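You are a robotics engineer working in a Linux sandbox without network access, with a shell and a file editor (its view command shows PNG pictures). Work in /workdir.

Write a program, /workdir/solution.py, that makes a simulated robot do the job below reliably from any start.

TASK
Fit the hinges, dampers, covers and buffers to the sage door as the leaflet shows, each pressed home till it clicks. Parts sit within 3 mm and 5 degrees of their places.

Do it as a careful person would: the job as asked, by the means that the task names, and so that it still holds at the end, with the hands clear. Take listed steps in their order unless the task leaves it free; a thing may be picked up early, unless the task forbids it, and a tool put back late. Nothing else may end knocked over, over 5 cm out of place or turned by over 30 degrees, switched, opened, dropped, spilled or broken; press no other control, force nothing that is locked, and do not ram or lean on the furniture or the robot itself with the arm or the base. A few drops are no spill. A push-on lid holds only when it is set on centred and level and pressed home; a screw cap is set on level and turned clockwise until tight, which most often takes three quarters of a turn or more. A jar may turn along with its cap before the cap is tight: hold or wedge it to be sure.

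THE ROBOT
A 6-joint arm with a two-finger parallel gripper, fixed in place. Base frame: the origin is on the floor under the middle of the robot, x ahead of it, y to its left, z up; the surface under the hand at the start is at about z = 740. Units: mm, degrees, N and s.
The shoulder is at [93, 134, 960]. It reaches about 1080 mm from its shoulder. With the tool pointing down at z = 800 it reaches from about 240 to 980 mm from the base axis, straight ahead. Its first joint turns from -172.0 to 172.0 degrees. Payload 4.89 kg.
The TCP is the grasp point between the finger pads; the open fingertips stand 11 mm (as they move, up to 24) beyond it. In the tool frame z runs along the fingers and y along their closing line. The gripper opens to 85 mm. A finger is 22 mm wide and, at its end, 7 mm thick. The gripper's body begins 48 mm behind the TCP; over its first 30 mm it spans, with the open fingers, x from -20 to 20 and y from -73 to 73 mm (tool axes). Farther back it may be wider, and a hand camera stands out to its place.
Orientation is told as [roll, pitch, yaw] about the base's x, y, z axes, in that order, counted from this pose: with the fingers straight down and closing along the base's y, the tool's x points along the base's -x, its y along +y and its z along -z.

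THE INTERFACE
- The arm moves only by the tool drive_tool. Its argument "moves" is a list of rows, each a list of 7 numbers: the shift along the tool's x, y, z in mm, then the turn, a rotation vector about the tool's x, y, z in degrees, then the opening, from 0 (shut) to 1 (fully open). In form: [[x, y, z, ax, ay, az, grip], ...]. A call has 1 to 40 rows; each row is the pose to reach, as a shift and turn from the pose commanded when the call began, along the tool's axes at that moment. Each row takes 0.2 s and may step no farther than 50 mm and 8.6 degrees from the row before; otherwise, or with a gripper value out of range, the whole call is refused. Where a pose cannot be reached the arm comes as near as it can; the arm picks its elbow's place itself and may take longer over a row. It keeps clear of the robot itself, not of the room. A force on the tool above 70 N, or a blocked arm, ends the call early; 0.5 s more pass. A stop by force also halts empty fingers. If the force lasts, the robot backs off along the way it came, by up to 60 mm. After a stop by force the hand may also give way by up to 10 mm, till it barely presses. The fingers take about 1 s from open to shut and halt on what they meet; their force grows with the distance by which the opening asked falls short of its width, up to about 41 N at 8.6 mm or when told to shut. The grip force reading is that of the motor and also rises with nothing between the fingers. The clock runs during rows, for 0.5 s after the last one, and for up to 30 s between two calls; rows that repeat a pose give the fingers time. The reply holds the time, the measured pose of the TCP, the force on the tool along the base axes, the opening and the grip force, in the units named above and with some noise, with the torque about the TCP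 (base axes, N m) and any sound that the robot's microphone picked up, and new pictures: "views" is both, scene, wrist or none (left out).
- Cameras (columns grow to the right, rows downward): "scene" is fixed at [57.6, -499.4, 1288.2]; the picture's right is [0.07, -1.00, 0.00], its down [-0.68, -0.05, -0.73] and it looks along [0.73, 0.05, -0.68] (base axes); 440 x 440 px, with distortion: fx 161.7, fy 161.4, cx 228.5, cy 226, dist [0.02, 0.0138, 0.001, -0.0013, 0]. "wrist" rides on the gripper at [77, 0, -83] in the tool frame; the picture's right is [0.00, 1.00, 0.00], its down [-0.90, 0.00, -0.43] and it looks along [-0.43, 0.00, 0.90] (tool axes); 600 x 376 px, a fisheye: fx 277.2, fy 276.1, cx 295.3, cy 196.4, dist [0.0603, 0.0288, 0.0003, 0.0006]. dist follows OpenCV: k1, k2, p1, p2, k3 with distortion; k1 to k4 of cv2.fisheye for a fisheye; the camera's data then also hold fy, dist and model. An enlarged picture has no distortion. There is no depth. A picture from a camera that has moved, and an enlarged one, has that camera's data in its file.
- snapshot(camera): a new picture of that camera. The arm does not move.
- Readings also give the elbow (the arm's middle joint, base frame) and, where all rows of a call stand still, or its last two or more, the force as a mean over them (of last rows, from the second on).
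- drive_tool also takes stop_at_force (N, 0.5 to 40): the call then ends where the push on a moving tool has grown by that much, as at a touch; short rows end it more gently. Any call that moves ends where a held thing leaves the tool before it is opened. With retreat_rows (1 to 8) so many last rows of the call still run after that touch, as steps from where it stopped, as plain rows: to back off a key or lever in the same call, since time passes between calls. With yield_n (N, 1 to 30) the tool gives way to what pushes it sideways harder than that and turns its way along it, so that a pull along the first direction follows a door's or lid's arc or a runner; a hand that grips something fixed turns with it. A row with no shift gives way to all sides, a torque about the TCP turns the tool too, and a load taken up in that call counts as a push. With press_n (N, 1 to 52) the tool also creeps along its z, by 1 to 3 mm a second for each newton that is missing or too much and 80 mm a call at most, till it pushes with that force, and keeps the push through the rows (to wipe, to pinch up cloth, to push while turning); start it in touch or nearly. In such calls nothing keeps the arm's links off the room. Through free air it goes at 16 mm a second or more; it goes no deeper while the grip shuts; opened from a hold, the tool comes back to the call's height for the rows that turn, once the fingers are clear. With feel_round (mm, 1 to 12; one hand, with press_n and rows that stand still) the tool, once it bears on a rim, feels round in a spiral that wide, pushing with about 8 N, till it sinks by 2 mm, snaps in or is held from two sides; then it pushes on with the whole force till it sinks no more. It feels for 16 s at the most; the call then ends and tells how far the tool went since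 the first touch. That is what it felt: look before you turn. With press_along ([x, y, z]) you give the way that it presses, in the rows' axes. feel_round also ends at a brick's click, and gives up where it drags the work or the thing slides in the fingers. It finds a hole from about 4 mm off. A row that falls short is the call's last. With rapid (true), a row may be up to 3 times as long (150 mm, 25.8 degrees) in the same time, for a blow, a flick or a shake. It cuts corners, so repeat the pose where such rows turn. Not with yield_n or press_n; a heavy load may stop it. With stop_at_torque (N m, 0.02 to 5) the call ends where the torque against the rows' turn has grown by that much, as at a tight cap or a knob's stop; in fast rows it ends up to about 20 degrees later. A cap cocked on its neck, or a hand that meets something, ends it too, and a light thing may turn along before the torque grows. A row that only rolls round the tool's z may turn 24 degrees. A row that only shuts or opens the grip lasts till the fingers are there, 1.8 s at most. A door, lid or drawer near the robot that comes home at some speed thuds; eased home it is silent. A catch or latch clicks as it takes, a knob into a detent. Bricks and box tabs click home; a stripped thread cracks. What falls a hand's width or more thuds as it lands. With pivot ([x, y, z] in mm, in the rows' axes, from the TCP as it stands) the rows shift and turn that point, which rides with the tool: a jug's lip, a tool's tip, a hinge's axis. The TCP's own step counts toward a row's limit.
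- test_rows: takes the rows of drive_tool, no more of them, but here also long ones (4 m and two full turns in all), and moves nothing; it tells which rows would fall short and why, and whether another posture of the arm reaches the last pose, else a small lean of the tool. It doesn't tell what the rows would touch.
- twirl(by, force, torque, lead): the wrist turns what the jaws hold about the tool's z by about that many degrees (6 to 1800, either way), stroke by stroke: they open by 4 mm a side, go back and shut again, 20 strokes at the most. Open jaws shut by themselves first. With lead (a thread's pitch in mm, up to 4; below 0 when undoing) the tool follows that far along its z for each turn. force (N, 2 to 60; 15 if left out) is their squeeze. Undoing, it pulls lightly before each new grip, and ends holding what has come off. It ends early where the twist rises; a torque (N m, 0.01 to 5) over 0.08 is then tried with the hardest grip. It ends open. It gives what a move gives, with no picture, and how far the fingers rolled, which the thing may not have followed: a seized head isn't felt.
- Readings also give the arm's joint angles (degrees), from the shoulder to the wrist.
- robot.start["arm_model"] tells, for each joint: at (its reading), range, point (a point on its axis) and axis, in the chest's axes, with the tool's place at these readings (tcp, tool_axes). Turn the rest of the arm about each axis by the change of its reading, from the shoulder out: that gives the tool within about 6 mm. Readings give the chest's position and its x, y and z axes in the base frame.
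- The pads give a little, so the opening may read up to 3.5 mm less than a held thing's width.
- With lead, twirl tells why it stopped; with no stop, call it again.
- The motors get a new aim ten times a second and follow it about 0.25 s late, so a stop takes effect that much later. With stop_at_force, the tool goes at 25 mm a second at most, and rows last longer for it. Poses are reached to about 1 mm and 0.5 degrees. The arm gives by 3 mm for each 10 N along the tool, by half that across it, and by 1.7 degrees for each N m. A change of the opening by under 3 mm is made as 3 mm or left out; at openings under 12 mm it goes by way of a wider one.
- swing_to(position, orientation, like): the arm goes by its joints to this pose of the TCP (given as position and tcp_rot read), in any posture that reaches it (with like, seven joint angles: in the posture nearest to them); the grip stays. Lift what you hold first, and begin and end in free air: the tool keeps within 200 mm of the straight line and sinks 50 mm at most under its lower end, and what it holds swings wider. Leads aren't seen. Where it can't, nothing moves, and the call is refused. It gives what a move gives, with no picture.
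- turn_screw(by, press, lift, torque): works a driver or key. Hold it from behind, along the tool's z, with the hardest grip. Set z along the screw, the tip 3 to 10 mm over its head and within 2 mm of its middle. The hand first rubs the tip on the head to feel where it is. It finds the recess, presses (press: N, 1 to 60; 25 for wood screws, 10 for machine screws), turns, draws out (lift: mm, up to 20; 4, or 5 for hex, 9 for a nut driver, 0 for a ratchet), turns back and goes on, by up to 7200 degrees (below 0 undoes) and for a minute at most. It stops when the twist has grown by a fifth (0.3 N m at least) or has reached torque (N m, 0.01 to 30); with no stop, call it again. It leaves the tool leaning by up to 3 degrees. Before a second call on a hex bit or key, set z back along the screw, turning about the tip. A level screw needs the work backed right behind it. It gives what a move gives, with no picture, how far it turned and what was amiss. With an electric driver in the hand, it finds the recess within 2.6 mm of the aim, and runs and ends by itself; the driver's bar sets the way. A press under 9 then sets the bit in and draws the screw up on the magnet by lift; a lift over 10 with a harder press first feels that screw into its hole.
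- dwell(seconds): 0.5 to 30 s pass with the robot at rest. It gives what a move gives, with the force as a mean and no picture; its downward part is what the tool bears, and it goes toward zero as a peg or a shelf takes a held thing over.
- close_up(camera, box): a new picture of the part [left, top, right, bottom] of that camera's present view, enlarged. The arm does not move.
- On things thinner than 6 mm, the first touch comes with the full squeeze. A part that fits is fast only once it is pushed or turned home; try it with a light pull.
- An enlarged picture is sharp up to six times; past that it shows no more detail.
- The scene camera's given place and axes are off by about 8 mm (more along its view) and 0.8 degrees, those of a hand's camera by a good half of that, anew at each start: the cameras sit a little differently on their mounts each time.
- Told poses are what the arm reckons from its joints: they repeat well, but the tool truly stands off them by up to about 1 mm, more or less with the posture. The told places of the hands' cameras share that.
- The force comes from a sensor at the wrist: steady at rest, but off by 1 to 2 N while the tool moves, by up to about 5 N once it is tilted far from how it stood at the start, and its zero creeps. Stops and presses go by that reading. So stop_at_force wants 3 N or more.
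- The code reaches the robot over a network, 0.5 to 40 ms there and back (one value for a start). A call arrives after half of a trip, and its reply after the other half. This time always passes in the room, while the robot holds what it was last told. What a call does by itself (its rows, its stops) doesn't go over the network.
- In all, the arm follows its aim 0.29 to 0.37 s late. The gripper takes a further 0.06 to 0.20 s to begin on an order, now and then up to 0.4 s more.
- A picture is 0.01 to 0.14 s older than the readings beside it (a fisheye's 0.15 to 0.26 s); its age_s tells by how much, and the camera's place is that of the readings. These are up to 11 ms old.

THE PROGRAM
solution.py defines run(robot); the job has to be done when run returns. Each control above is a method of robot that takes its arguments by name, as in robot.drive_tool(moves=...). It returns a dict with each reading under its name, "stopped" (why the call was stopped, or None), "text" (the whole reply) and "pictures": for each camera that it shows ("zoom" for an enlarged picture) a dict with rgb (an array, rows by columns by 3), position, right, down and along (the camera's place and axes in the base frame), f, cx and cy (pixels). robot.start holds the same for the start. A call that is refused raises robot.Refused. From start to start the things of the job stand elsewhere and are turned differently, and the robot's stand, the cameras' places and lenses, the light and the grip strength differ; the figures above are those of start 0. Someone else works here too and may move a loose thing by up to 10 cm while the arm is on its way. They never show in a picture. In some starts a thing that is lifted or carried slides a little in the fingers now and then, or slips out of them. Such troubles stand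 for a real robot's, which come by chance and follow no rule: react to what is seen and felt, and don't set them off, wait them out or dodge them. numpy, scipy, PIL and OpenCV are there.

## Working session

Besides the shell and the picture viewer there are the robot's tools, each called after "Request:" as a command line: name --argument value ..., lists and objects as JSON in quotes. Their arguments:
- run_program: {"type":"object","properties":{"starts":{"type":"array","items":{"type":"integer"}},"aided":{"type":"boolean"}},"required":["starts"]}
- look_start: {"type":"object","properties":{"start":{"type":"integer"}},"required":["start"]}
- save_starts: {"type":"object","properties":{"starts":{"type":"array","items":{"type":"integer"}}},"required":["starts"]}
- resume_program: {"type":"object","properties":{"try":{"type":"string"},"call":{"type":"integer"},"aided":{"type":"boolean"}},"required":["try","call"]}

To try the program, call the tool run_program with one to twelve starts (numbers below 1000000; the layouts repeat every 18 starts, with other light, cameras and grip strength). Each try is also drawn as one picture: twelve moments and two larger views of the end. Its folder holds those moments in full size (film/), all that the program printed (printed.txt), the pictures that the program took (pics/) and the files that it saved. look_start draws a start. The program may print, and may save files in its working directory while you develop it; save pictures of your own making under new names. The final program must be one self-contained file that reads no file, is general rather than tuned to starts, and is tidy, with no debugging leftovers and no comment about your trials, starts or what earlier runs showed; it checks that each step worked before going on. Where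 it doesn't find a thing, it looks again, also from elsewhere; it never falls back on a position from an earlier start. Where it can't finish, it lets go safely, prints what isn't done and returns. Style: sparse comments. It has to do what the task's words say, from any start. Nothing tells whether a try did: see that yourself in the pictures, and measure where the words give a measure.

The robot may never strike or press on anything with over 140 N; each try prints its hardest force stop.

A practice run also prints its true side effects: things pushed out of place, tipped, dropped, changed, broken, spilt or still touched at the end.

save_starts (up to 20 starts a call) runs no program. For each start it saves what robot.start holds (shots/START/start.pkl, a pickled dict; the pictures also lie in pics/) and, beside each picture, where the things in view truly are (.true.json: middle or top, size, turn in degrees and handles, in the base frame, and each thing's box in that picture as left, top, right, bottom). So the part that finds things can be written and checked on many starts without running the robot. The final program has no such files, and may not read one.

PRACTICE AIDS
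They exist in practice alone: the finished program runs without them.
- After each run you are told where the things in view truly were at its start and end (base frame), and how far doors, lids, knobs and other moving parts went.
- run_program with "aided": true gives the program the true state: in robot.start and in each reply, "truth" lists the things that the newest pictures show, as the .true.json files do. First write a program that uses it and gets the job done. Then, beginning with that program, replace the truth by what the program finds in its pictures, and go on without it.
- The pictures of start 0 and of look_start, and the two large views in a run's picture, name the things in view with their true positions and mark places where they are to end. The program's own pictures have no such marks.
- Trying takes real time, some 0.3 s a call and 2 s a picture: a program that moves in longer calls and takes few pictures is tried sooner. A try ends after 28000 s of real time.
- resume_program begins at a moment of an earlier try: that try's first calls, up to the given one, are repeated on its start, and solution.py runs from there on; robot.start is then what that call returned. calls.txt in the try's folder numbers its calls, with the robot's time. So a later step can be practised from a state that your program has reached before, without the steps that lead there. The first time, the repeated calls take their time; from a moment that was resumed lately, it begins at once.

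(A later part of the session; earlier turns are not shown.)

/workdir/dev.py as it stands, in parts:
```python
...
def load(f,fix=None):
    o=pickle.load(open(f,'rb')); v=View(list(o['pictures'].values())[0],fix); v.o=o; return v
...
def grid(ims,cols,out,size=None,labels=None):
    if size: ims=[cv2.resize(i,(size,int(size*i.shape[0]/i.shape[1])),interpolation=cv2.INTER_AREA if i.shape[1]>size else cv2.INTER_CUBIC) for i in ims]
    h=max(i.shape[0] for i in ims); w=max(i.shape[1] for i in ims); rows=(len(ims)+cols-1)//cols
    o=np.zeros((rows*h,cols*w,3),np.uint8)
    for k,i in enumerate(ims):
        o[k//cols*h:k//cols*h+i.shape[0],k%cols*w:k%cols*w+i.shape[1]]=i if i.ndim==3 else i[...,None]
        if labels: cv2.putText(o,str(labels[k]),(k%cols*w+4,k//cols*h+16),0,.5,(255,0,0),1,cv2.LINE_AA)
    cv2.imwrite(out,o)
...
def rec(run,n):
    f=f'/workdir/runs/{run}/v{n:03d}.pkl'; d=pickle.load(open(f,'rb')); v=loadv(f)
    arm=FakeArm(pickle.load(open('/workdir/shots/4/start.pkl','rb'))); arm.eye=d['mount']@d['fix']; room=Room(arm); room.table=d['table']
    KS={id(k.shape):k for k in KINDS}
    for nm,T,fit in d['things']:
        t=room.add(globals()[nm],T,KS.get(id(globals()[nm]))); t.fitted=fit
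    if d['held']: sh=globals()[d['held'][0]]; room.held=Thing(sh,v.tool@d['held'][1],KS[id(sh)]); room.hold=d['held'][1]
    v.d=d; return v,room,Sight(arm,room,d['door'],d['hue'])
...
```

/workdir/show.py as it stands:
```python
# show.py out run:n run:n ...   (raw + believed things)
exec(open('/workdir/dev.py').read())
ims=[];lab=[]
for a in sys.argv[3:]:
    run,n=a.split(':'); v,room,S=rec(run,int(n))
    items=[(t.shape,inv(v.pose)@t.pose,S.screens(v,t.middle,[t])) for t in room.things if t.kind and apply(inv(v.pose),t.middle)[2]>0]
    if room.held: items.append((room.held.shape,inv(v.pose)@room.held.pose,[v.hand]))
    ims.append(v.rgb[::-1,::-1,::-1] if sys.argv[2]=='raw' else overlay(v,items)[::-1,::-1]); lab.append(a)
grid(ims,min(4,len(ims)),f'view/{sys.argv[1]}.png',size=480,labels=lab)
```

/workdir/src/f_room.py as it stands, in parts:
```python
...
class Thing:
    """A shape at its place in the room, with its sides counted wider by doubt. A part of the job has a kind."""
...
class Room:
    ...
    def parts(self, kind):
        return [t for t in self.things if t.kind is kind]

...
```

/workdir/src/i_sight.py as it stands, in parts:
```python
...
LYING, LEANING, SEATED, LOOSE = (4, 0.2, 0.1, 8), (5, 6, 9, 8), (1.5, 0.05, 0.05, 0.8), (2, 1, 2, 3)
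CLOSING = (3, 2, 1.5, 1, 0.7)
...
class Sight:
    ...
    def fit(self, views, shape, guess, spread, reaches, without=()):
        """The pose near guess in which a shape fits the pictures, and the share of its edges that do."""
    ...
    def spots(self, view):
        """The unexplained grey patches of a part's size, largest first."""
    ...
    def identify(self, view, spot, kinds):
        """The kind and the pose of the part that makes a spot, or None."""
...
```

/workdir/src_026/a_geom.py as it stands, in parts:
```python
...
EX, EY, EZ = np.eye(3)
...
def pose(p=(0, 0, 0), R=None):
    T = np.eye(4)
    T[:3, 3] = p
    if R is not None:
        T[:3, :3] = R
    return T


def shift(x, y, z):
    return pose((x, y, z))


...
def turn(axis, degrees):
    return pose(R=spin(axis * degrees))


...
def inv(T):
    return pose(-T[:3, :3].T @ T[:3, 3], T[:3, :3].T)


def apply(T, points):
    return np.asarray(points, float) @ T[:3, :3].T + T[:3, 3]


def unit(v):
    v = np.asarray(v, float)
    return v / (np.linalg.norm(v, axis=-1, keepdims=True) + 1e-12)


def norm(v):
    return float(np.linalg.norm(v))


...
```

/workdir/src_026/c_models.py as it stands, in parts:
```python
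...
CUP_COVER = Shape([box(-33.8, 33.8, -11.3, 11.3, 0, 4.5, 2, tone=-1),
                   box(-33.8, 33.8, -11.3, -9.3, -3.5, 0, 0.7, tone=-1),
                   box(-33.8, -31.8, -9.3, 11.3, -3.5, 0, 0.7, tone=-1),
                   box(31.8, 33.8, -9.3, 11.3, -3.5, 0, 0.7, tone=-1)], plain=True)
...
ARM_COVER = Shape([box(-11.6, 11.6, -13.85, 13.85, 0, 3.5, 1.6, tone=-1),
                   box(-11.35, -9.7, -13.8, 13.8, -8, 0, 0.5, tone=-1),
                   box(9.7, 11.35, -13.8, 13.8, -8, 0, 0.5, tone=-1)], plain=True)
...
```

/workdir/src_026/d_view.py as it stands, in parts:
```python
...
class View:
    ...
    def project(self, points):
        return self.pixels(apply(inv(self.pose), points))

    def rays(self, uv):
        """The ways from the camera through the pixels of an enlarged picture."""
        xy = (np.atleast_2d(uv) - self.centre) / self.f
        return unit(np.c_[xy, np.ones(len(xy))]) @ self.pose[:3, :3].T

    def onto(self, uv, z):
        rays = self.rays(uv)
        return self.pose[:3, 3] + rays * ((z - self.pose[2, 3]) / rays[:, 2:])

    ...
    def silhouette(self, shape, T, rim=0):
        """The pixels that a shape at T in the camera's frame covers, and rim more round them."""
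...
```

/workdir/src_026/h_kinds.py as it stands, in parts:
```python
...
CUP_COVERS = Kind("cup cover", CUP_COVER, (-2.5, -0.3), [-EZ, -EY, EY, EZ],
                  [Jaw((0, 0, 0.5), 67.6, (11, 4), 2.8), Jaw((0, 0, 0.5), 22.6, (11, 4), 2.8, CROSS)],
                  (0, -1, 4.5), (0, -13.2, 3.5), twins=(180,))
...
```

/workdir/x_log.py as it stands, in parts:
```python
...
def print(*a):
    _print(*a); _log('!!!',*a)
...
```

Request:
run_program --starts '[110,120,121,122]' --aided true

```text
start 110: the program ran to its end; ended at 3202 s after 2046 calls; force stops 0; side effects: none; picture: runs/029_start110/film.png
truly, at the start (base frame, mm): press-in hinge middle [792.0, 553.0, 754.0], turned -100.0 degrees; press-in hinge middle [867.0, 424.0, 753.0], turned -28.0 degrees; cup cover middle [633.0, -303.0, 744.0], turned -152.0 degrees; cup cover middle [853.0, -315.0, 744.0], turned 23.0 degrees; hinge damper middle [540.0, -86.0, 750.0], turned -179.0 degrees; hinge damper middle [788.0, -168.0, 750.0], turned -38.0 degrees; arm cover middle [539.0, -161.0, 745.0], turned -125.0 degrees; arm cover middle [621.0, -211.0, 745.0], turned -6.0 degrees; door buffer middle [600.0, 396.0, 746.0], turned -60.0 degrees; door buffer middle [640.0, 461.0, 746.0], turned -139.0 degrees
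truly, at the end (base frame, mm): press-in hinge middle [852.0, -11.0, 793.0], turned -90.0 degrees; press-in hinge middle [852.0, 209.0, 793.0], turned -90.0 degrees; cup cover middle [811.0, -11.0, 790.0], turned -90.0 degrees; cup cover middle [811.0, 209.0, 790.0], turned -90.0 degrees; hinge damper middle [848.0, -11.0, 811.0], turned -90.0 degrees; hinge damper middle [848.0, 209.0, 811.0], turned -90.0 degrees; arm cover middle [884.0, 209.0, 806.0], turned -90.0 degrees; arm cover middle [915.0, 207.0, 755.0], turned 88.0 degrees; door buffer middle [610.0, 392.0, 748.0], turned -99.0 degrees; door buffer middle [651.0, 249.0, 787.0], turned 72.0 degrees; bored sage door middle [736.0, 99.0, 776.0], turned -90.0 degrees; hinge leaflet middle [1007.0, 45.0, 873.0], turned -92.0 degrees
left hinge: the arm was stopped on its way
left hinge: the fingers missed the hinge
left cup cover: the arm was stopped on its way
right cup cover: the arm was stopped on its way
left damper: the arm was stopped on its way
right damper: the arm was stopped on its way
left arm cover: the arm was stopped on its way
right arm cover: no arm cover to be had
right arm cover: no arm cover to be had
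right arm cover: no arm cover to be had
right arm cover: no arm cover to be had
right arm cover: no arm cover to be had
right arm cover: no arm cover to be had
right arm cover: no arm cover to be had
right arm cover: no arm cover to be had
right arm cover: no arm cover to be had
right arm cover: no arm cover to be had
right arm cover: no arm cover to be had
right arm cover: no arm cover to be had
right arm cover: no arm cover to be had
right arm cover: no arm cover to be had
right arm cover: no arm cover to be had
right arm cover: no arm cover to be had
left buffer: the arm was stopped on its way
right buffer: the arm was stopped on its way
right buffer: no buffer to be had
right buffer: no buffer to be had
right buffer: no buffer to be had
right buffer: no buffer to be had
right buffer: no buffer to be had
right buffer: no buffer to be had
right buffer: no buffer to be had
right buffer: no buffer to be had
right buffer: no buffer to be had
right buffer: no buffer to be had
right buffer: no buffer to be had
right buffer: no buffer to be had
right buffer: no buffer to be had
right buffer: no buffer to be had
right buffer: no buffer to be had
not fitted: right arm cover, right buffer

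start 120: the program ran to its end; ended at 923 s after 491 calls; force stops 0; side effects: none; picture: runs/029_start120/film.png
truly, at the start (base frame, mm): press-in hinge middle [633.0, 425.0, 753.0], turned 6.0 degrees; press-in hinge middle [891.0, 332.0, 770.0], turned -73.0 degrees; cup cover middle [997.0, -321.0, 744.0], turned -53.0 degrees; cup cover middle [688.0, -196.0, 744.0], turned 73.0 degrees; hinge damper middle [901.0, -271.0, 750.0], turned 149.0 degrees; hinge damper middle [792.0, -218.0, 750.0], turned 78.0 degrees; arm cover middle [746.0, -303.0, 745.0], turned 68.0 degrees; arm cover middle [639.0, -349.0, 745.0], turned 138.0 degrees; door buffer middle [694.0, 324.0, 746.0], turned -92.0 degrees; door buffer middle [706.0, 553.0, 746.0], turned -1.0 degrees
truly, at the end (base frame, mm): press-in hinge middle [686.0, 428.0, 758.0], turned 177.0 degrees; press-in hinge middle [900.0, 161.0, 793.0], turned -90.0 degrees; cup cover middle [997.0, -321.0, 744.0], turned -53.0 degrees; cup cover middle [780.0, 51.0, 791.0], turned -90.0 degrees; hinge damper middle [896.0, 161.0, 811.0], turned -90.0 degrees; hinge damper middle [985.0, 32.0, 750.0], turned 146.0 degrees; arm cover middle [746.0, -303.0, 745.0], turned 68.0 degrees; arm cover middle [932.0, 161.0, 806.0], turned 90.0 degrees; door buffer middle [699.0, 200.0, 787.0], turned -12.0 degrees; door buffer middle [661.0, 366.0, 746.0], turned -124.0 degrees; bored sage door middle [784.0, 50.0, 776.0], turned -90.0 degrees
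right hinge: the arm was stopped on its way
right hinge: no hinge to be had
right hinge: no hinge to be had
right hinge: no hinge to be had
right hinge: no hinge to be had
right hinge: no hinge to be had
right hinge: no hinge to be had
right hinge: no hinge to be had
right hinge: no hinge to be had
right hinge: no hinge to be had
right hinge: no hinge to be had
right hinge: no hinge to be had
right hinge: no hinge to be had
right hinge: no hinge to be had
right hinge: no hinge to be had
right hinge: no hinge to be had
left cup cover: the arm was stopped on its way
left cup cover: the cup cover didn't click
left cup cover: the cup cover didn't click
left cup cover: the fingers missed the cup cover
left damper: the arm was stopped on its way
left arm cover: the arm was stopped on its way
left buffer: the arm was stopped on its way
left buffer: the buffer isn't where it was
right buffer: no buffer to be had
right buffer: no buffer to be had
right buffer: no buffer to be had
right buffer: no buffer to be had
right buffer: no buffer to be had
right buffer: no buffer to be had
right buffer: no buffer to be had
right buffer: no buffer to be had
right buffer: no buffer to be had
right buffer: no buffer to be had
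right buffer: no buffer to be had
right buffer: no buffer to be had
right buffer: no buffer to be had
right buffer: no buffer to be had
right buffer: no buffer to be had
right buffer: no buffer to be had
not fitted: right hinge, left cup cover, right cup cover, right damper, right arm cover, right buffer

start 121: the program ran to its end; ended at 719 s after 435 calls; force stops 0; side effects: none; picture: runs/029_start121/film.png
truly, at the start (base frame, mm): press-in hinge middle [518.0, 374.0, 753.0], turned 167.0 degrees; press-in hinge middle [530.0, 516.0, 753.0], turned 36.0 degrees; cup cover middle [752.0, -354.0, 744.0], turned -105.0 degrees; cup cover middle [850.0, -191.0, 744.0], turned 66.0 degrees; hinge damper middle [812.0, -280.0, 750.0], turned 154.0 degrees; hinge damper middle [424.0, -47.0, 750.0], turned -21.0 degrees; arm cover middle [541.0, -248.0, 745.0], turned -24.0 degrees; arm cover middle [523.0, -74.0, 745.0], turned 165.0 degrees; door buffer middle [807.0, 438.0, 746.0], turned 125.0 degrees; door buffer middle [785.0, 482.0, 746.0], turned -87.0 degrees
truly, at the end (base frame, mm): press-in hinge middle [800.0, 40.0, 793.0], turned -90.0 degrees; press-in hinge middle [800.0, 260.0, 793.0], turned -90.0 degrees; cup cover middle [759.0, 260.0, 790.0], turned -90.0 degrees; cup cover middle [759.0, 40.0, 790.0], turned -90.0 degrees; hinge damper middle [796.0, 260.0, 811.0], turned -90.0 degrees; hinge damper middle [796.0, 40.0, 811.0], turned -91.0 degrees; arm cover middle [832.0, 40.0, 806.0], turned -90.0 degrees; arm cover middle [832.0, 260.0, 806.0], turned -90.0 degrees; door buffer middle [599.0, 300.0, 787.0], turned 79.0 degrees; door buffer middle [599.0, 0.0, 787.0], turned 66.0 degrees; bored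 sage door middle [684.0, 150.0, 776.0], turned -90.0 degrees
right hinge: the arm was stopped on its way
left cup cover: the arm was stopped on its way
right cup cover: the arm was stopped on its way
left damper: the arm was stopped on its way
right damper: the arm was stopped on its way
left arm cover: the arm was stopped on its way
right arm cover: the arm was stopped on its way
right buffer: the arm was stopped on its way
all parts are fitted

start 122: the program ran to its end; ended at 1704 s after 979 calls; force stops 0; side effects: none; picture: runs/029_start122/film.png
truly, at the start (base frame, mm): press-in hinge middle [786.0, 567.0, 764.0], turned 94.0 degrees; press-in hinge middle [846.0, 386.0, 770.0], turned 77.0 degrees; cup cover middle [712.0, -215.0, 744.0], turned 18.0 degrees; cup cover middle [574.0, -161.0, 744.0], turned -17.0 degrees; hinge damper middle [590.0, -313.0, 750.0], turned 84.0 degrees; hinge damper middle [915.0, -154.0, 750.0], turned 58.0 degrees; arm cover middle [938.0, -206.0, 745.0], turned -177.0 degrees; arm cover middle [507.0, 83.0, 745.0], turned 64.0 degrees; door buffer middle [519.0, 479.0, 746.0], turned -19.0 degrees; door buffer middle [553.0, 218.0, 746.0], turned 97.0 degrees
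truly, at the end (base frame, mm): press-in hinge middle [850.0, 210.0, 793.0], turned -90.0 degrees; press-in hinge middle [851.0, -10.0, 793.0], turned -90.0 degrees; cup cover middle [809.0, 210.0, 790.0], turned -90.0 degrees; cup cover middle [735.0, 99.0, 784.0], turned -120.0 degrees; hinge damper middle [706.0, -268.0, 752.0], turned -51.0 degrees; hinge damper middle [936.0, 47.0, 752.0], turned 141.0 degrees; arm cover middle [882.0, 210.0, 806.0], turned -90.0 degrees; arm cover middle [691.0, 111.0, 789.0], turned -134.0 degrees; door buffer middle [490.0, 486.0, 748.0], turned -49.0 degrees; door buffer middle [649.0, 250.0, 787.0], turned 54.0 degrees; bored sage door middle [734.0, 100.0, 776.0], turned -90.0 degrees
ver: the cup cover isn't where it was
left damper: the arm was stopped on its way
left damper: the arm was stopped on its way
left damper: no damper to be had
left damper: no damper to be had
left damper: no damper to be had
left damper: no damper to be had
left damper: no damper to be had
left damper: no damper to be had
left damper: no damper to be had
left damper: no damper to be had
left damper: no damper to be had
left damper: no damper to be had
left damper: no damper to be had
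left damper: no damper to be had
left damper: no damper to be had
left damper: no damper to be had
right damper: no damper to be had
right damper: no damper to be had
right damper: no damper to be had
right damper: no damper to be had
right damper: no damper to be had
right damper: no damper to be had
right damper: no damper to be had
right damper: no damper to be had
right damper: no damper to be had
right damper: no damper to be had
right damper: no damper to be had
right damper: no damper to be had
right damper: no damper to be had
right damper: no damper to be had
right damper: no damper to be had
right damper: no damper to be had
left arm cover: the arm was stopped on its way
left arm cover: the arm was stopped on its way
right arm cover: no arm cover to be had
right arm cover: no arm cover to be had
right arm cover: no arm cover to be had
right arm cover: no arm cover to be had
right arm cover: no arm cover to be had
right arm cover: no arm cover to be had
right arm cover: no arm cover to be had
right arm cover: no arm cover to be had
right arm cover: no arm cover to be had
right arm cover: no arm cover to be had
right arm cover: no arm cover to be had
right arm cover: no arm cover to be had
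right arm cover: no arm cover to be had
right arm cover: no arm cover to be had
right arm cover: no arm cover to be had
left buffer: the arm was stopped on its way
right buffer: no buffer to be had
right buffer: no buffer to be had
right buffer: no buffer to be had
right buffer: no buffer to be had
right buffer: no buffer to be had
right buffer: no buffer to be had
right buffer: no buffer to be had
right buffer: no buffer to be had
right buffer: no buffer to be had
right buffer: no buffer to be had
right buffer: no buffer to be had
right buffer: no buffer to be had
right buffer: no buffer to be had
right buffer: no buffer to be had
right buffer: no buffer to be had
right buffer: no buffer to be had
not fitted: right cup cover, left damper, right damper, right arm cover, right buffer
```

```bash
cd /workdir; cat > /tmp/dg.sh <<'E'
#!/bin/bash
# dg.sh run 'from' 'to' n
awk "/===== $2/{p=1;next} /=====/{p=0} p" runs/$1/log.txt | grep -v "   fit \|  fit \|touch\|push\|in hand\|took\|heard\|picked\|None" | sed 's/array//g; s/^\[ *\([0-9]*\)\.[0-9] c[0-9]* /[/; s/  */ /g' | cut -c1-150 | awk '{k=$0; sub(/^[^ ]* /,"",k); if(!(k in s)){s[k]=1; print}}' | head -${3:-12}
echo
E
chmod +x /tmp/dg.sh; /tmp/dg.sh 029_start110 'left hinge' 12; /tmp/dg.sh 029_start110 'left arm' 14; /tmp/dg.sh 029_start110 'right buffer' 12; /tmp/dg.sh 029_start120 'right hinge' 8;  /tmp/dg.sh 029_start120 'left cup' 22; /tmp/dg.sh 029_start120 'left buffer' 14; /tmp/dg.sh 029_start120 'right buffer' 6
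```

```text
[v4] survey 0
[v11] fixture REST [-345.6 -4.9 -46.2] 0.92
[v12] fixture LEAFLET [ 54. 274.7 -46. ] 0.63
[v12] inspect [267.1 57.8 -38. ]
[v13] identify [263.9 56.3 -38. ] 916 21 -0.35 -> ('damper', ([267.3, 52.6, -35.5]), ([ 0., -0., -1.])) 1.05 1.2s
[v13] inspect [ 192.6 -195.3 -38. ]
[v14] identify [ 190.1 -193.5 -38. ] 928 20 -0.48 -> ('damper', ([ 185.4, -194.8, -35.5]), ([ 0., 0., -1.])) 1.06 1.1s
[v14] identify [ 260.6 -196.9 -38. ] 542 16 -0.92 -> ('arm cover', ([ 260.8, -196.5, -40.3]), ([ 0., -0., -1.])) 1.06 0.9s
[v14] inspect [414.2 115.4 -38. ]
[v15] identify [414.1 112.6 -38. ] 1294 34 -0.9 -> ('cup cover', ([414.3, 117.8, -42. ]), ([ 0., -0., -1.])) 1.06 0.9s
[v15] inspect [ 401.9 -104.7 -38. ]
[v16] identify [ 401.8 -106.7 -38. ] 1375 34 -0.96 -> ('cup cover', ([ 402.7, -102.3, -42. ]), ([-0., 0., -1.])) 1.06 0.8s

[v62] pick arm cover [ 310. -114. -40.2] cost 36 w 23.4 open 43 lean 0/0 [ 0. 0. 17.87]
[v63] DROP arm cover at [-110.1 177.1 72.2] row 17
[v63] !!! left arm cover: the arm was stopped on its way
[v63] inspect [-110.3 176.6 -38. ]
[v66] inspect [-271.5 75.3 -38. ]
[v67] survey 0
[v73] inspect [361.6 -66.1 -38. ]
[v74] inspect [184.4 7.6 2. ]
[v75] inspect [ 484.9 -392.3 -38. ]
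[v76] inspect [544.2 357.1 -38. ]
[v76] stock {'hinge': 2, 'cup cover': 2, 'damper': 2, 'arm cover': 1, 'buffer': 4}
[v76] pick arm cover [ 260.8 -196.5 -40.3] cost 37 w 23.4 open 43 lean 0/0 [ 0. 0. 17.87]

[v609] pick buffer [-300.6 -133.6 -39.8] cost 173 w 12.3 open 32 lean 10/80 [-20.25 0. 15.81]
[v610] DROP buffer at [-287. -127.1 105.5] row 1
[v610] !!! right buffer: the arm was stopped on its way
[v610] inspect [-299.9 -133.9 -38. ]
[v611] identify [-293. -125.7 -38. ] 142 7 0.04 -> ('buffer', ([-292.2, -124.5, -38. ]), ([ 0., -0., 1.])) 1.06 0.5s
[v612] inspect [-677.6 91.7 -38. ]
[v613] inspect [-181.4 -168.7 -38. ]
[v614] inspect [-560.8 -144.7 -38. ]
[v615] inspect [-758.7 -68.2 -38. ]
[v616] survey 0
[v622] inspect [361.4 -65.2 -38. ]
[v623] inspect [-186.8 37. 8. ]

[v25] pick hinge [-374.7 -151.9 -35.3] cost 28 w 17.8 open 38 lean 17/0 [ 0. 28. 33.08]
[v26] DROP hinge at [-337.4 -93. 85.8] row 2
[v26] !!! right hinge: the arm was stopped on its way
[v26] inspect [-331. -93. -38.]
[v27] identify [-377.5 -98.8 -38. ] 1387 50 -0.19 -> ('hinge', ([-377.9, -99.3, -29.2]), ([-0.68, -0. , 0.73])) 0.79 6.8s
[v27] !!! right hinge: no hinge to be had
[v27] inspect [-377.9 -99.3 -38. ]
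[v28] identify [-378. -102.7 -38. ] 1398 49 -0.11 -> ('hinge', ([-377.9, -99.3, -30.2]), ([-0.68, -0.01, 0.73])) 0.76 5.9s

[v42] inspect [-378.8 -100.1 -38. ]
[v43] identify [-374.3 -105.2 -38. ] 1475 55 -0.05 -> ('hinge', ([-376.4, -99.4, -30.1]), ([-0.68, -0. , 0.73])) 0.83 6.0s
[v43] pick cup cover [246.8 -96.8 -42. ] cost 49 w 22.6 open 43 lean 0/0 [ 0. 0. 21.6]
[v44] set down [ 0. 0. 19.1]
[v44] DROP cup cover at [183.3 -59.7 49.3] row 1
[v44] !!! left cup cover: the arm was stopped on its way
[v44] inspect [182.9 -60. 2. ]
[v46] inspect [ 257.2 -100.7 -38. ]
[v47] identify [250.6 -98.4 -38. ] 450 31 -1.07 -> ('cup cover', ([ 253.7, -100.7, -34.9]), ([ 0., -1., -0.])) 0.78 3.7s
[v47] pick cup cover [ 253.7 -100.7 -34.9] cost 28 w 67.6 open 84 lean 0/0 [ 0. 14.13 0.5 ]
[v48] set down [ 0. 0. 19.2]
[v48] pick cup cover [0. 0. 5.1] cost 97 w 67.6 open 84 lean 40/50 [ 0. 12.15 16.57]
[v49] set down [ -6.1 -10.5 14.1]
[v49] pick cup cover [ 0. 0. -2.] cost 27 w 67.6 open 84 lean 0/0 [ 0. 0. 14.63]
[v52] !!! left cup cover: the cup cover didn't click
[v52] pick cup cover [-110. 74. 1.8] cost 38 w 67.6 open 84 lean 0/0 [ 0. 0. 16.63]
[v53] pick cup cover [-109.8 69.5 6.6] cost 28 w 67.6 open 84 lean 2/0 [ 0. 0. 14.63]
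[v54] pick cup cover [-109.8 68.4 7.7] cost 44 w 67.6 open 84 lean 10/0 [ 0. 0. 14.63]
[v55] set down [ 0. 0. 12.1]
[v55] pick cup cover [ 0. 0. -2.] cost 80 w 67.6 open 84 lean 20/20 [ 0. 1.2 16.96]
[v56] pick cup cover [-0.6 3.6 -2. ] cost 39 w 67.6 open 84 lean 0/0 [ 0. 0. 14.63]
[v57] pick cup cover [-0. 2.9 -2. ] cost 27 w 67.6 open 84 lean 0/0 [ 0. 0. 14.63]

[v90] pick buffer [-502.7 -79.6 -39.8] cost 157 w 12.3 open 32 lean 10/80 [-20.25 0. 15.81]
[v91] DROP buffer at [-306.7 -97.3 69. ] row 12
[v91] !!! left buffer: the arm was stopped on its way
[v91] inspect [-299.7 -111.3 -38. ]
[v92] identify [-315. -124.7 -38. ] 144 9 0.18 -> ('buffer', ([-315.1, -125.4, -39.8]), ([ 1., -0., -0.])) 0.91 0.4s
[v92] pick buffer [-273.2 -91.2 -39.8] cost 157 w 12.3 open 32 lean 10/80 [-20.25 0. 15.81]
[v93] !!! left buffer: the buffer isn't where it was
[v93] inspect [-273.2 -91.2 -38. ]
[v94] identify [-271.7 -82.7 -38. ] 144 8 -0.05 -> ('buffer', ([-273.1, -82.6, -39.8]), ([ 1., -0., 0.])) 0.97 0.5s
[v94] pick buffer [-273.1 -82.6 -39.8] cost 182 w 12.3 open 32 lean 10/80 [-20.25 0. 15.81]

[v97] !!! right buffer: no buffer to be had
[v97] inspect [-315.1 -125.4 -38. ]
[v98] identify [-313.8 -123.8 -38. ] 141 9 0.06 -> ('buffer', ([-315.7, -124.8, -39.8]), ([1., 0., 0.])) 0.99 0.5s
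[v98] inspect [-315.7 -124.8 -38. ]
[v99] identify [-316. -125.6 -38. ] 151 8 -0.13 -> ('buffer', ([-315.6, -125.6, -39.8]), ([ 1., -0., -0.])) 1.01 0.4s
[v99] inspect [-315.6 -125.6 -38. ]
```

```bash
cd /workdir; /tmp/dg.sh 029_start122 'right cup' 16; /tmp/dg.sh 029_start122 'left damper' 16; /tmp/dg.sh 029_start122 'left arm' 14; /tmp/dg.sh 029_start122 'left buffer' 12; /tmp/dg.sh 029_start122 'right buffer' 5
```

```text
[v36] pick cup cover [ 260.8 -161.1 -42. ] cost 27 w 67.6 open 84 lean 0/0 [ 0. 0. 14.63]
[v37] DROP cup cover at [109.3 102.9 67.5] row 10
[v37] !!! right cup cover: the arm was stopped on its way
[v37] inspect [109.2 103. 8. ]
[v39] inspect [237.5 88.2 -38. ]
[v40] identify [236.2 88.6 -38. ] 1470 35 -0.99 -> ('cup cover', ([236.3, 92.2, -42. ]), ([-0., -0., -1.])) 0.94 0.9s
[v40] pick cup cover [236.3 92.2 -42. ] cost 49 w 22.6 open 43 lean 0/0 [ 0. 0. 21.6]
[v41] !!! right cup cover: the cup cover isn't where it was
[v41] inspect [236.3 92.2 -38. ]
[v42] identify [238.1 89.1 -38. ] 1521 36 -1.01 -> ('cup cover', ([235.1, 89.6, -42. ]), ([-0., 0., 1.])) 0.86 3.5s
[v42] pick cup cover [235.1 89.6 -42. ] cost 49 w 22.6 open 43 lean 0/0 [ 0. -0. -20.6]
[v43] pick cup cover [235.3 88.5 -42. ] cost 64 w 22.6 open 43 lean 10/10 [ 3.93 -0. -21.76]
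[v44] pick cup cover [236.2 88.9 -42. ] cost 49 w 22.6 open 43 lean 0/0 [ 0. -0. -20.6]
[v45] pick cup cover [235.4 88.4 -42. ] cost 64 w 22.6 open 43 lean 10/10 [ 3.93 -0. -21.76]
[v46] pick cup cover [236.3 88.9 -42. ] cost 49 w 22.6 open 43 lean 0/0 [ 0. -0. -20.6]
[v47] pick cup cover [235.6 88.3 -42. ] cost 64 w 22.6 open 43 lean 10/10 [ 3.93 -0. -21.76]

[v56] pick damper [ 412.9 -145. -35.5] cost 34 w 23.4 open 43 lean 0/0 [ 0. 0. 19.87]
[v57] DROP damper at [303.6 -1.5 63.1] row 7
[v57] !!! left damper: the arm was stopped on its way
[v57] inspect [300.2 0.9 -38. ]
[v59] inspect [372.8 -30.7 -38. ]
[v60] identify [371.2 -30.1 -38. ] 922 21 -0.33 -> ('damper', ([367.9, -29. , -34.4]), ([-1., -0., -0.])) 0.98 2.3s
[v60] pick damper [254.2 180.1 -35.5] cost 34 w 23.4 open 43 lean 0/0 [ 0. 0. 19.87]
[v61] STOP stopped in row 19: the held thing left the tool; the commanded pose is now the measured one [-0.9 -0.7 -0.2]
[v61] inspect [-26.2 162.8 -29. ]
[v62] identify [ 50.8 203. -38. ] 866 21 -0.47 -> ('damper', ([ 53.1, 201.3, -34.4]), ([ 1., -0., 0.])) 0.92 3.8s
[v62] !!! left damper: no damper to be had
[v62] inspect [367.9 -29. -38. ]
[v63] identify [368.8 -30.6 -38. ] 826 21 -0.38 -> ('damper', ([368. , -28.8, -34.4]), ([-1., 0., 0.])) 0.98 3.5s
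[v64] inspect [679.8 255.5 -38. ]
[v64] inspect [551.5 361.3 -38. ]
[v65] inspect [162.5 -84.3 -38. ]

[v287] inspect [368.1 -28.8 -38. ]
[v288] identify [371.5 -30.2 -38. ] 918 21 -0.38 -> ('damper', ([368. , -29. , -34.4]), ([-1., -0., 0.])) 0.95 3.5s
[v289] inspect [680.7 256.9 -38. ]
[v289] inspect [552.6 362.4 -38. ]
[v290] inspect [162.2 -84. -38. ]
[v292] inspect [ 399.9 -212.3 -38. ]
[v293] inspect [203.1 62.6 2. ]
[v294] inspect [ 53.2 201.3 -38. ]
[v295] identify [ 50.3 203.4 -38. ] 892 21 -0.57 -> ('damper', ([ 52.6, 201.2, -34.5]), ([ 1., 0., -0.])) 0.98 2.5s
[v295] pick arm cover [306.2 202.3 -40.3] cost 36 w 23.4 open 43 lean 0/0 [ 0. 0. 17.87]
[v296] DROP arm cover at [178. 218.2 104.7] row 5
[v296] !!! left arm cover: the arm was stopped on its way
[v296] inspect [176.9 217.9 -26.1]
[v297] identify [252.7 210.3 -38. ] 580 17 -1.03 -> ('arm cover', ([252.2, 210.7, -40.3]), ([-0., 0., -1.])) 1.06 0.6s

[v318] inspect [-10.2 -44.3 2. ]
[v319] identify [-12.8 -45.1 2. ] 670 19 -1.11 -> ('arm cover', ([-10.7, -43.7, -0.2]), ([ 0., -0., 1.])) 0.77 1.5s
[v319] pick buffer [-378.2 -215.9 -39.8] cost 154 w 12.3 open 32 lean 10/80 [-20.25 0. 15.81]
[v320] DROP buffer at [-303.9 -154.8 45.6] row 7
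[v320] !!! left buffer: the arm was stopped on its way
[v320] inspect [-305. -168.5 -38. ]
[v322] inspect [-385.2 -245.9 -38. ]
[v323] identify [-385.2 -246.1 -38. ] 143 7 0.1 -> ('buffer', ([-386.2, -245.1, -38. ]), ([-0., -0., 1.])) 1.03 0.4s
[v323] pick buffer [-118.1 -182.3 -39.8] cost 154 w 12.3 open 32 lean 10/80 [-20.25 0. 15.81]

[v326] !!! right buffer: no buffer to be had
[v326] inspect [-386.2 -245.1 -38. ]
[v327] identify [-385.6 -244.6 -38. ] 132 7 -0.0 -> ('buffer', ([-386.4, -244.9, -38. ]), ([-0., -0., 1.])) 0.91 0.4s
[v327] inspect [-386.4 -244.9 -38. ]
[v328] identify [-386.3 -246.5 -38. ] 143 7 -0.0 -> ('buffer', ([-385.8, -245.2, -38. ]), ([ 0., -0., 1.])) 1.06 0.3s
```

```bash
cd /workdir; export OMP_NUM_THREADS=1; cat > show2.py <<'E'
# show2.py run:n ...  crops round the believed part nearest the middle (or the held one), gamma-lifted
exec(open('/workdir/dev.py').read())
ims=[];lab=[]
for a in sys.argv[1:]:
    run,n=a.split(':'); v,room,S=rec(run,int(n)); sp=S.spots(v); loose=[t for t in room.things if t.kind and not t.fitted]
    room.things=[t for t in room.things if not (t.kind and not t.fitted)]
    if room.held: p=room.held.middle
    else:
        sp=[s for s in S.spots(v) if s.area>90]; p=min(sp,key=lambda s:norm(s.uv-v.size/2)).point if sp else v.onto(v.size/2,room.table)[0]
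    c=v.project(p)[0]; h=int(48*v.f[0]/norm(p-v.pose[:3,3]))
    im=cv2.getRectSubPix(v.rgb[...,::-1].copy(),(2*h,2*h),tuple(map(float,c)))
    ims.append((255*(im/255.)**0.6).astype(np.uint8)[::-1,::-1]); lab.append(a[4:])
grid(ims,min(5,len(ims)),'view/out.png',size=380,labels=lab)
E
python3 show2.py 029_start122:{40,41,42,43,44} 029_start120:{47,48,49,50,51,52,53,55,56,57}
```

```text
(no output)
```

View /workdir/view/out.png

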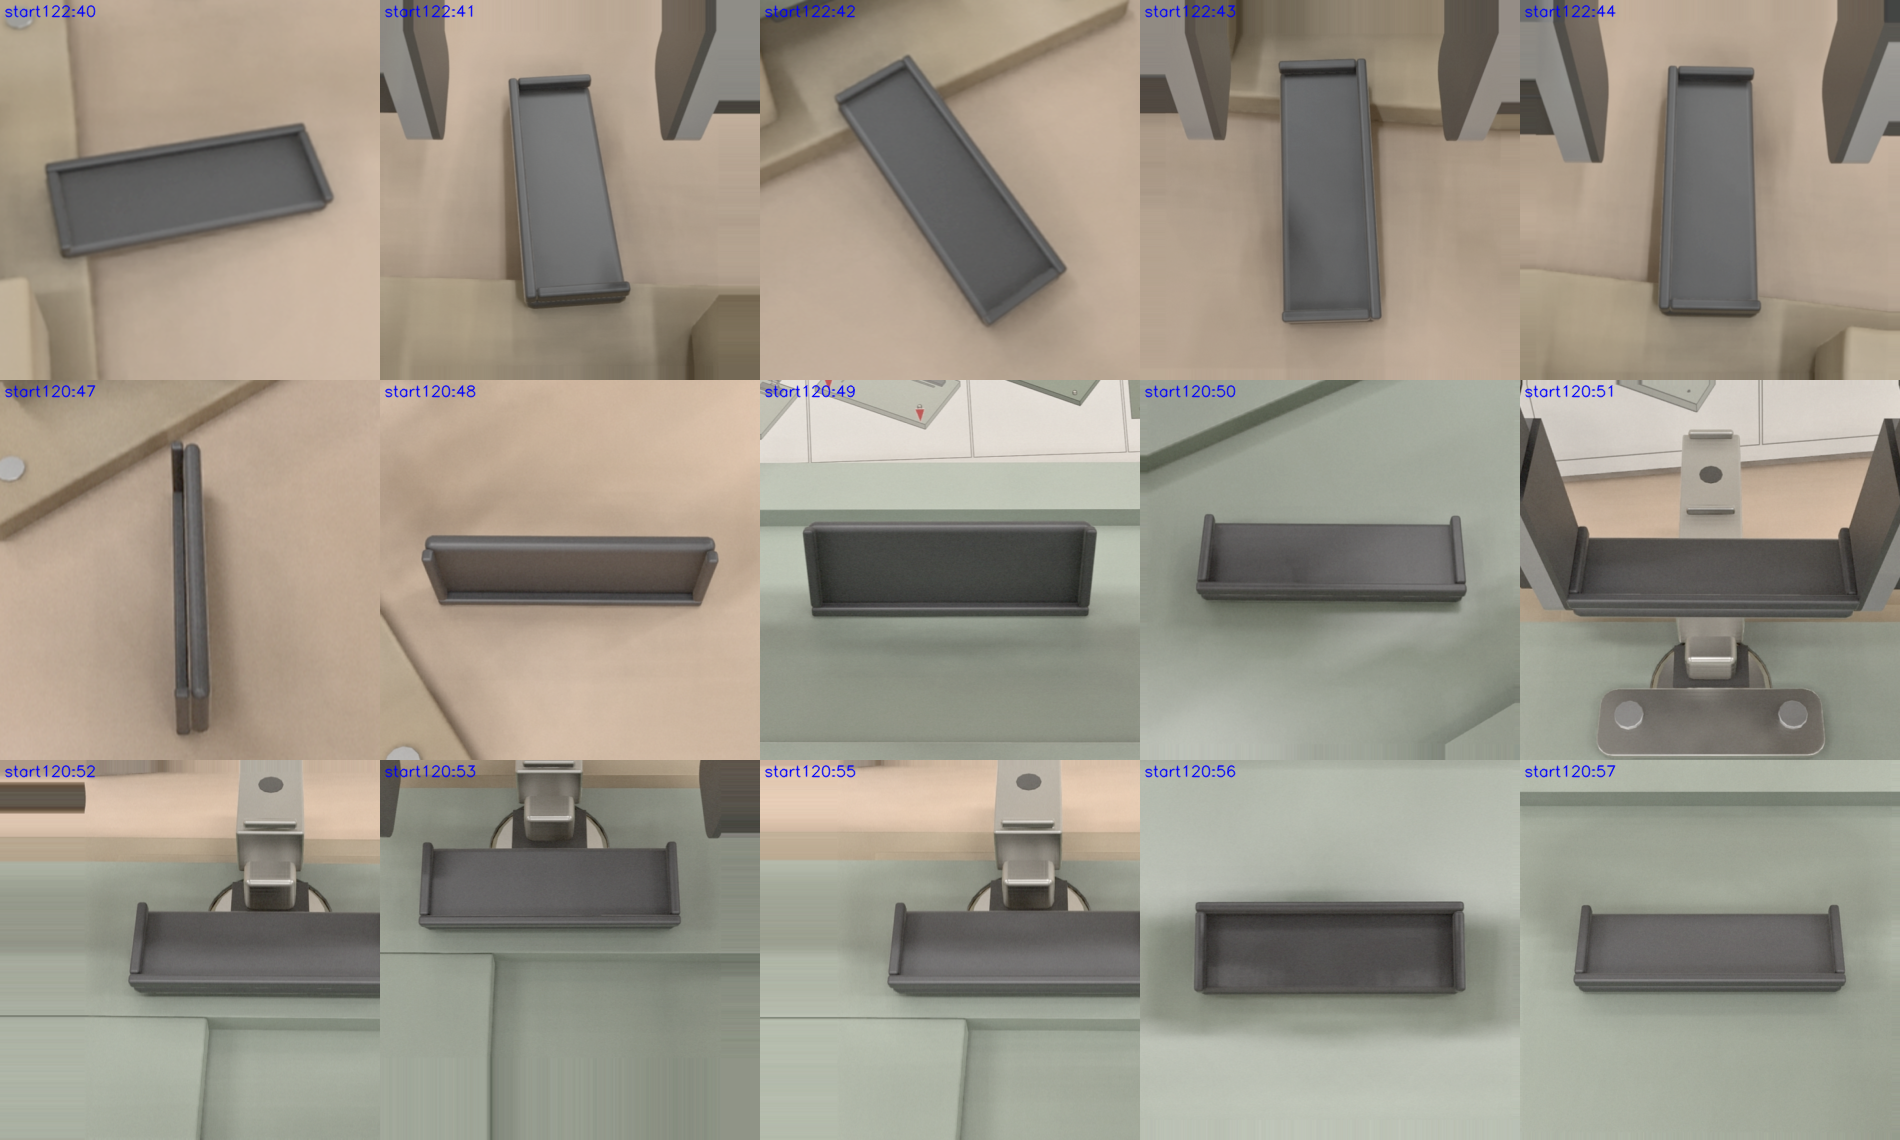

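```bash
cd /workdir; export OMP_NUM_THREADS=1; cat > /tmp/sh.py <<'E'
exec(open('/workdir/dev.py').read())
import re
BOX={id(CUP_COVER):[(-33.8,33.8,-11.3,11.3,0,4.5,2),(-33.8,33.8,-11.3,-9.3,-3.5,0,.7),(-33.8,-31.8,-9.3,11.3,-3.5,0,.7),(31.8,33.8,-9.3,11.3,-3.5,0,.7)],
     id(ARM_COVER):[(-11.6,11.6,-13.85,13.85,0,3.5,1.6),(-11.35,-9.7,-13.8,13.8,-8,0,.5),(9.7,11.35,-13.8,13.8,-8,0,.5)]}
def sdf(shape,p):
    b=np.array(BOX[id(shape)]); c=(b[:,0:6:2]+b[:,1:6:2])/2; h=(b[:,1:6:2]-b[:,0:6:2])/2-b[:,6:]
    q=np.abs(p[:,None]-c)-h
    return (np.linalg.norm(np.maximum(q,0),axis=2)-b[:,6]).min(1)
def likeness(view,shape,T,screens,debug=None):
    m=view.silhouette(shape,inv(view.pose)@T).astype(np.uint8); sc=view.f[0]/norm(T[:3,3]-view.pose[:3,3])
    k=2*int(max(1,round(.55*sc)))+1; m=cv2.erode(m,np.ones((k,k)))>0
    for s in screens: m&=~view.silhouette(*s,3)
    uv=np.argwhere(m)[:,::-1]
    if len(uv)<100: return 0
    uv=uv[::max(1,len(uv)//6000)] if debug is None else uv
    eye=apply(inv(T),view.pose[:3,3]); rays=view.rays(uv)@T[:3,:3]
    p=eye+rays*(norm(eye)-40)
    for _ in range(30): p=p+rays*np.minimum(sdf(shape,p),20)[:,None]
    hit=sdf(shape,p)<.1; p,uv=p[hit],uv[hit]
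    n=unit(np.array([sdf(shape,p+.15*e)-sdf(shape,p-.15*e) for e in np.eye(3)]).T)
    up=T[2,:3]
    ao=[sdf(shape,p+d*n)/d for d in (.8,2.5)]
    light=np.log(cv2.GaussianBlur(view.rgb.astype(np.float32).mean(2),(0,0),.8)+10)[uv[:,1],uv[:,0]]
    light=np.minimum(light,np.percentile(light,97))
    u=(uv-uv.mean(0))/uv.std(0); trend=np.c_[np.ones(len(u)),u,u**2,u[:,0]*u[:,1]]
    F=np.c_[n@up,np.array(ao).T]
    def res(A,y): return y-A@np.linalg.lstsq(A,y,rcond=None)[0]
    y=res(trend,light); Fr=res(trend,F)
    from scipy.optimize import nnls
    w,r=nnls(Fr,y)
    if debug is not None:
        im=np.zeros(m.shape,np.uint8); im[uv[:,1],uv[:,0]]=np.clip(128+300*(Fr@w),1,255); ob=im*0; ob[uv[:,1],uv[:,0]]=np.clip(128+300*y,1,255)
        a,b=uv.min(0),uv.max(0); debug+=[ob[a[1]:b[1],a[0]:b[0]],im[a[1]:b[1],a[0]:b[0]]]
    return 1-r**2/(y@y)
def flips(shape):
    M=shift(*shape.middle); return [M@turn(a,d)@inv(M) for a,d in ((EZ,0),(EZ,180 if shape is CUP_COVER else 90),(EX,180),(EY,180))]
def test(run,n,debug=None,kind=CUP_COVERS):
    v,room,S=rec(run,n)
    if room.held: part=room.held; room.held=None; spread=(2,2,3,1)
    else:
        loose=[t for t in room.parts(kind) if not t.fitted and norm(v.project(t.middle)[0]-v.size/2)<150]
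        if loose: part=loose[0]
        else: k,T=S.identify(v,S.spots(v)[0],[kind]); part=Thing(k.shape,T,k)
        spread=LEANING if '029' in run else LYING
    out=[]
    for F in flips(part.shape):
        T,s=S.fit([v],part.shape,part.pose@F,spread,CLOSING,[part]); out.append((s,likeness(v,part.shape,T,[v.hand],debug),(-T[2,:3]).round(1)))
    return out
if __name__=='__main__':
    dbg=[]
    for a in sys.argv[1:]:
        run,n=a.split(':'); o=test(run,int(n),dbg); print(a[4:],o[0][2],*[f'{s:.2f}/{l:.2f}' for s,l,_ in o])
    grid(dbg[:32],8,'view/out.png',size=230)
E
python3 /tmp/sh.py 026_start1:{36,37} 029_start120:{48,51,47,49,50,53,56,57} 029_start122:{40,41,42,43,44}
```

```text
start1:36 [ 0.   0.1 -1. ] 0.98/0.00 0.62/0.01 0.92/0.06 0.57/0.03
start1:37 [ 0.   0.1 -1. ] 0.98/0.08 0.97/0.04 1.00/0.13 0.96/0.02
start120:48 [ 0.  -1.  -0.1] 0.91/0.03 0.91/0.01 0.97/0.00 1.00/0.50
start120:51 [ 0.  0. -1.] 0.52/0.13 0.48/0.16 0.52/0.22 0.99/0.06
start120:47 [-0. -1. -0.] 0.65/-0.00 0.57/-0.00 0.94/-0.00 0.77/0.28
start120:49 [ 0.  -1.  -0.2] 0.85/0.26 0.98/0.00 0.98/0.32 1.00/0.61
start120:50 [ 0.   0.3 -1. ] 0.88/0.00 0.95/0.09 0.84/0.06 0.99/0.43
start120:53 [-0.  0. -1.] 0.72/0.00 0.69/0.01 0.73/0.05 0.89/0.42
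start120:56 [-0.   0.1 -1. ] 0.99/0.00 0.24/0.03 0.32/0.11 0.84/0.01
start120:57 [ 0.  -0.3 -1. ] 0.85/0.00 0.88/0.00 1.00/0.38 0.64/0.33
start122:40 [-0.1 -0.  -1. ] 0.97/0.00 0.98/-0.00 0.96/0.13 0.99/0.69
start122:41 [-0.  -0.1 -1. ] 0.37/-0.00 0.37/-0.00 0.36/0.13 0.40/0.21
start122:42 [ 0.  -0.1  1. ] 0.74/0.01 0.99/0.69 0.97/0.00 0.98/0.00
start122:43 [-0.1 -0.1  1. ] 0.92/0.11 0.93/0.03 1.00/0.00 0.98/0.00
start122:44 [0.1 0.  1. ] 1.00/0.47 0.98/0.29 0.86/0.02 0.86/0.02
```

View /workdir/view/out.png

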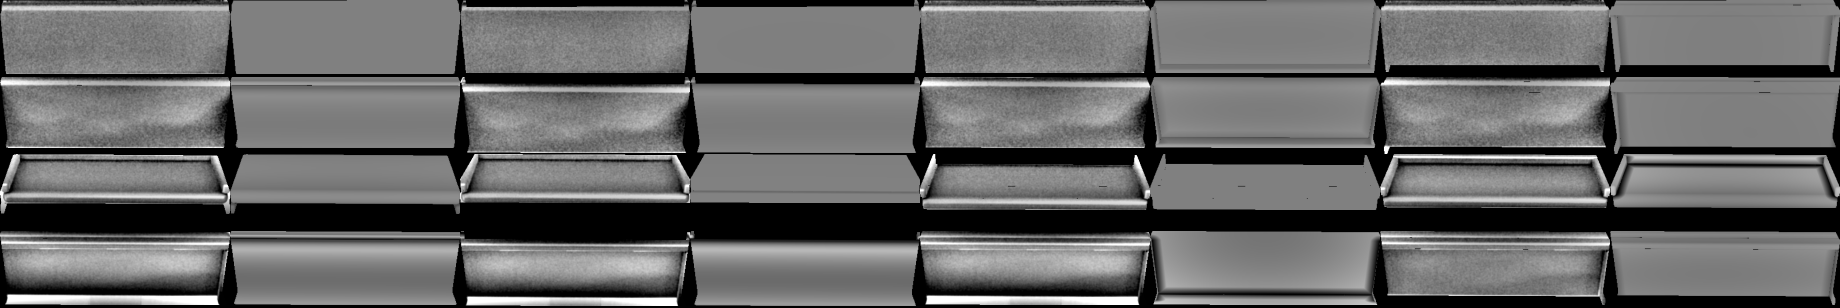

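```bash
cd /workdir; export OMP_NUM_THREADS=1; python3 show.py out raw 029_start110:64 029_start110:65 029_start110:611 029_start120:98 029_start120:27 029_start122:327 029_start110:66 029_start110:69; python3 - <<'E'
import pickle
d=pickle.load(open('/workdir/runs/029_start120/v027.pkl','rb')); print(d['truth'][:2])
E
for f in runs/02[67]_start*/log.txt; do awk '/=====/{k=$(NF-1) $NF} /in hand/{n=split($0,a,"] "); split(a[3],b," "); s=b[1]; if($NF>s)s=$NF; if(s<0.85)printf "%s:%s ",k,s}' $f; done
```

```text
[{'name': 'press-in hinge', 'centre': [686.0, 428.0, 758.0], 'size': [62.0, 99.0, 36.0], 'yaw': 177.0, 'tilt': 137, 'foot_top_z': [724.0, 792.0]}, {'name': 'press-in hinge', 'centre': [901.0, 161.0, 793.0], 'size': [62.0, 99.0, 36.0], 'yaw': -90.0, 'tilt': 0, 'foot_top_z': [775.0, 811.0]}]
lefthinge:0.81 lefthinge:0.76 righthinge:0.77 leftbuffer:0.59 rightbuffer:0.67 lefthinge:0.83 righthinge:0.81 leftbuffer:0.73 rightbuffer:0.83 lefthinge:0.84 righthinge:0.83 lefthinge:0.76 righthinge:0.83 lefthinge:0.82 righthinge:0.83 lefthinge:0.83 righthinge:0.83 leftbuffer:0.66 lefthinge:0.83 righthinge:0.83 lefthinge:0.8 lefthinge:0.83 righthinge:0.82 rightdamper:0.73 rightbuffer:0.82 righthinge:0.84 leftbuffer:0.84 rightbuffer:0.84 lefthinge:0.81 lefthinge:0.82 righthinge:0.82 leftbuffer:0.72 lefthinge:0.83 righthinge:0.82 lefthinge:0.84 lefthinge:0.82 righthinge:0.79 leftbuffer:0.81 
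```

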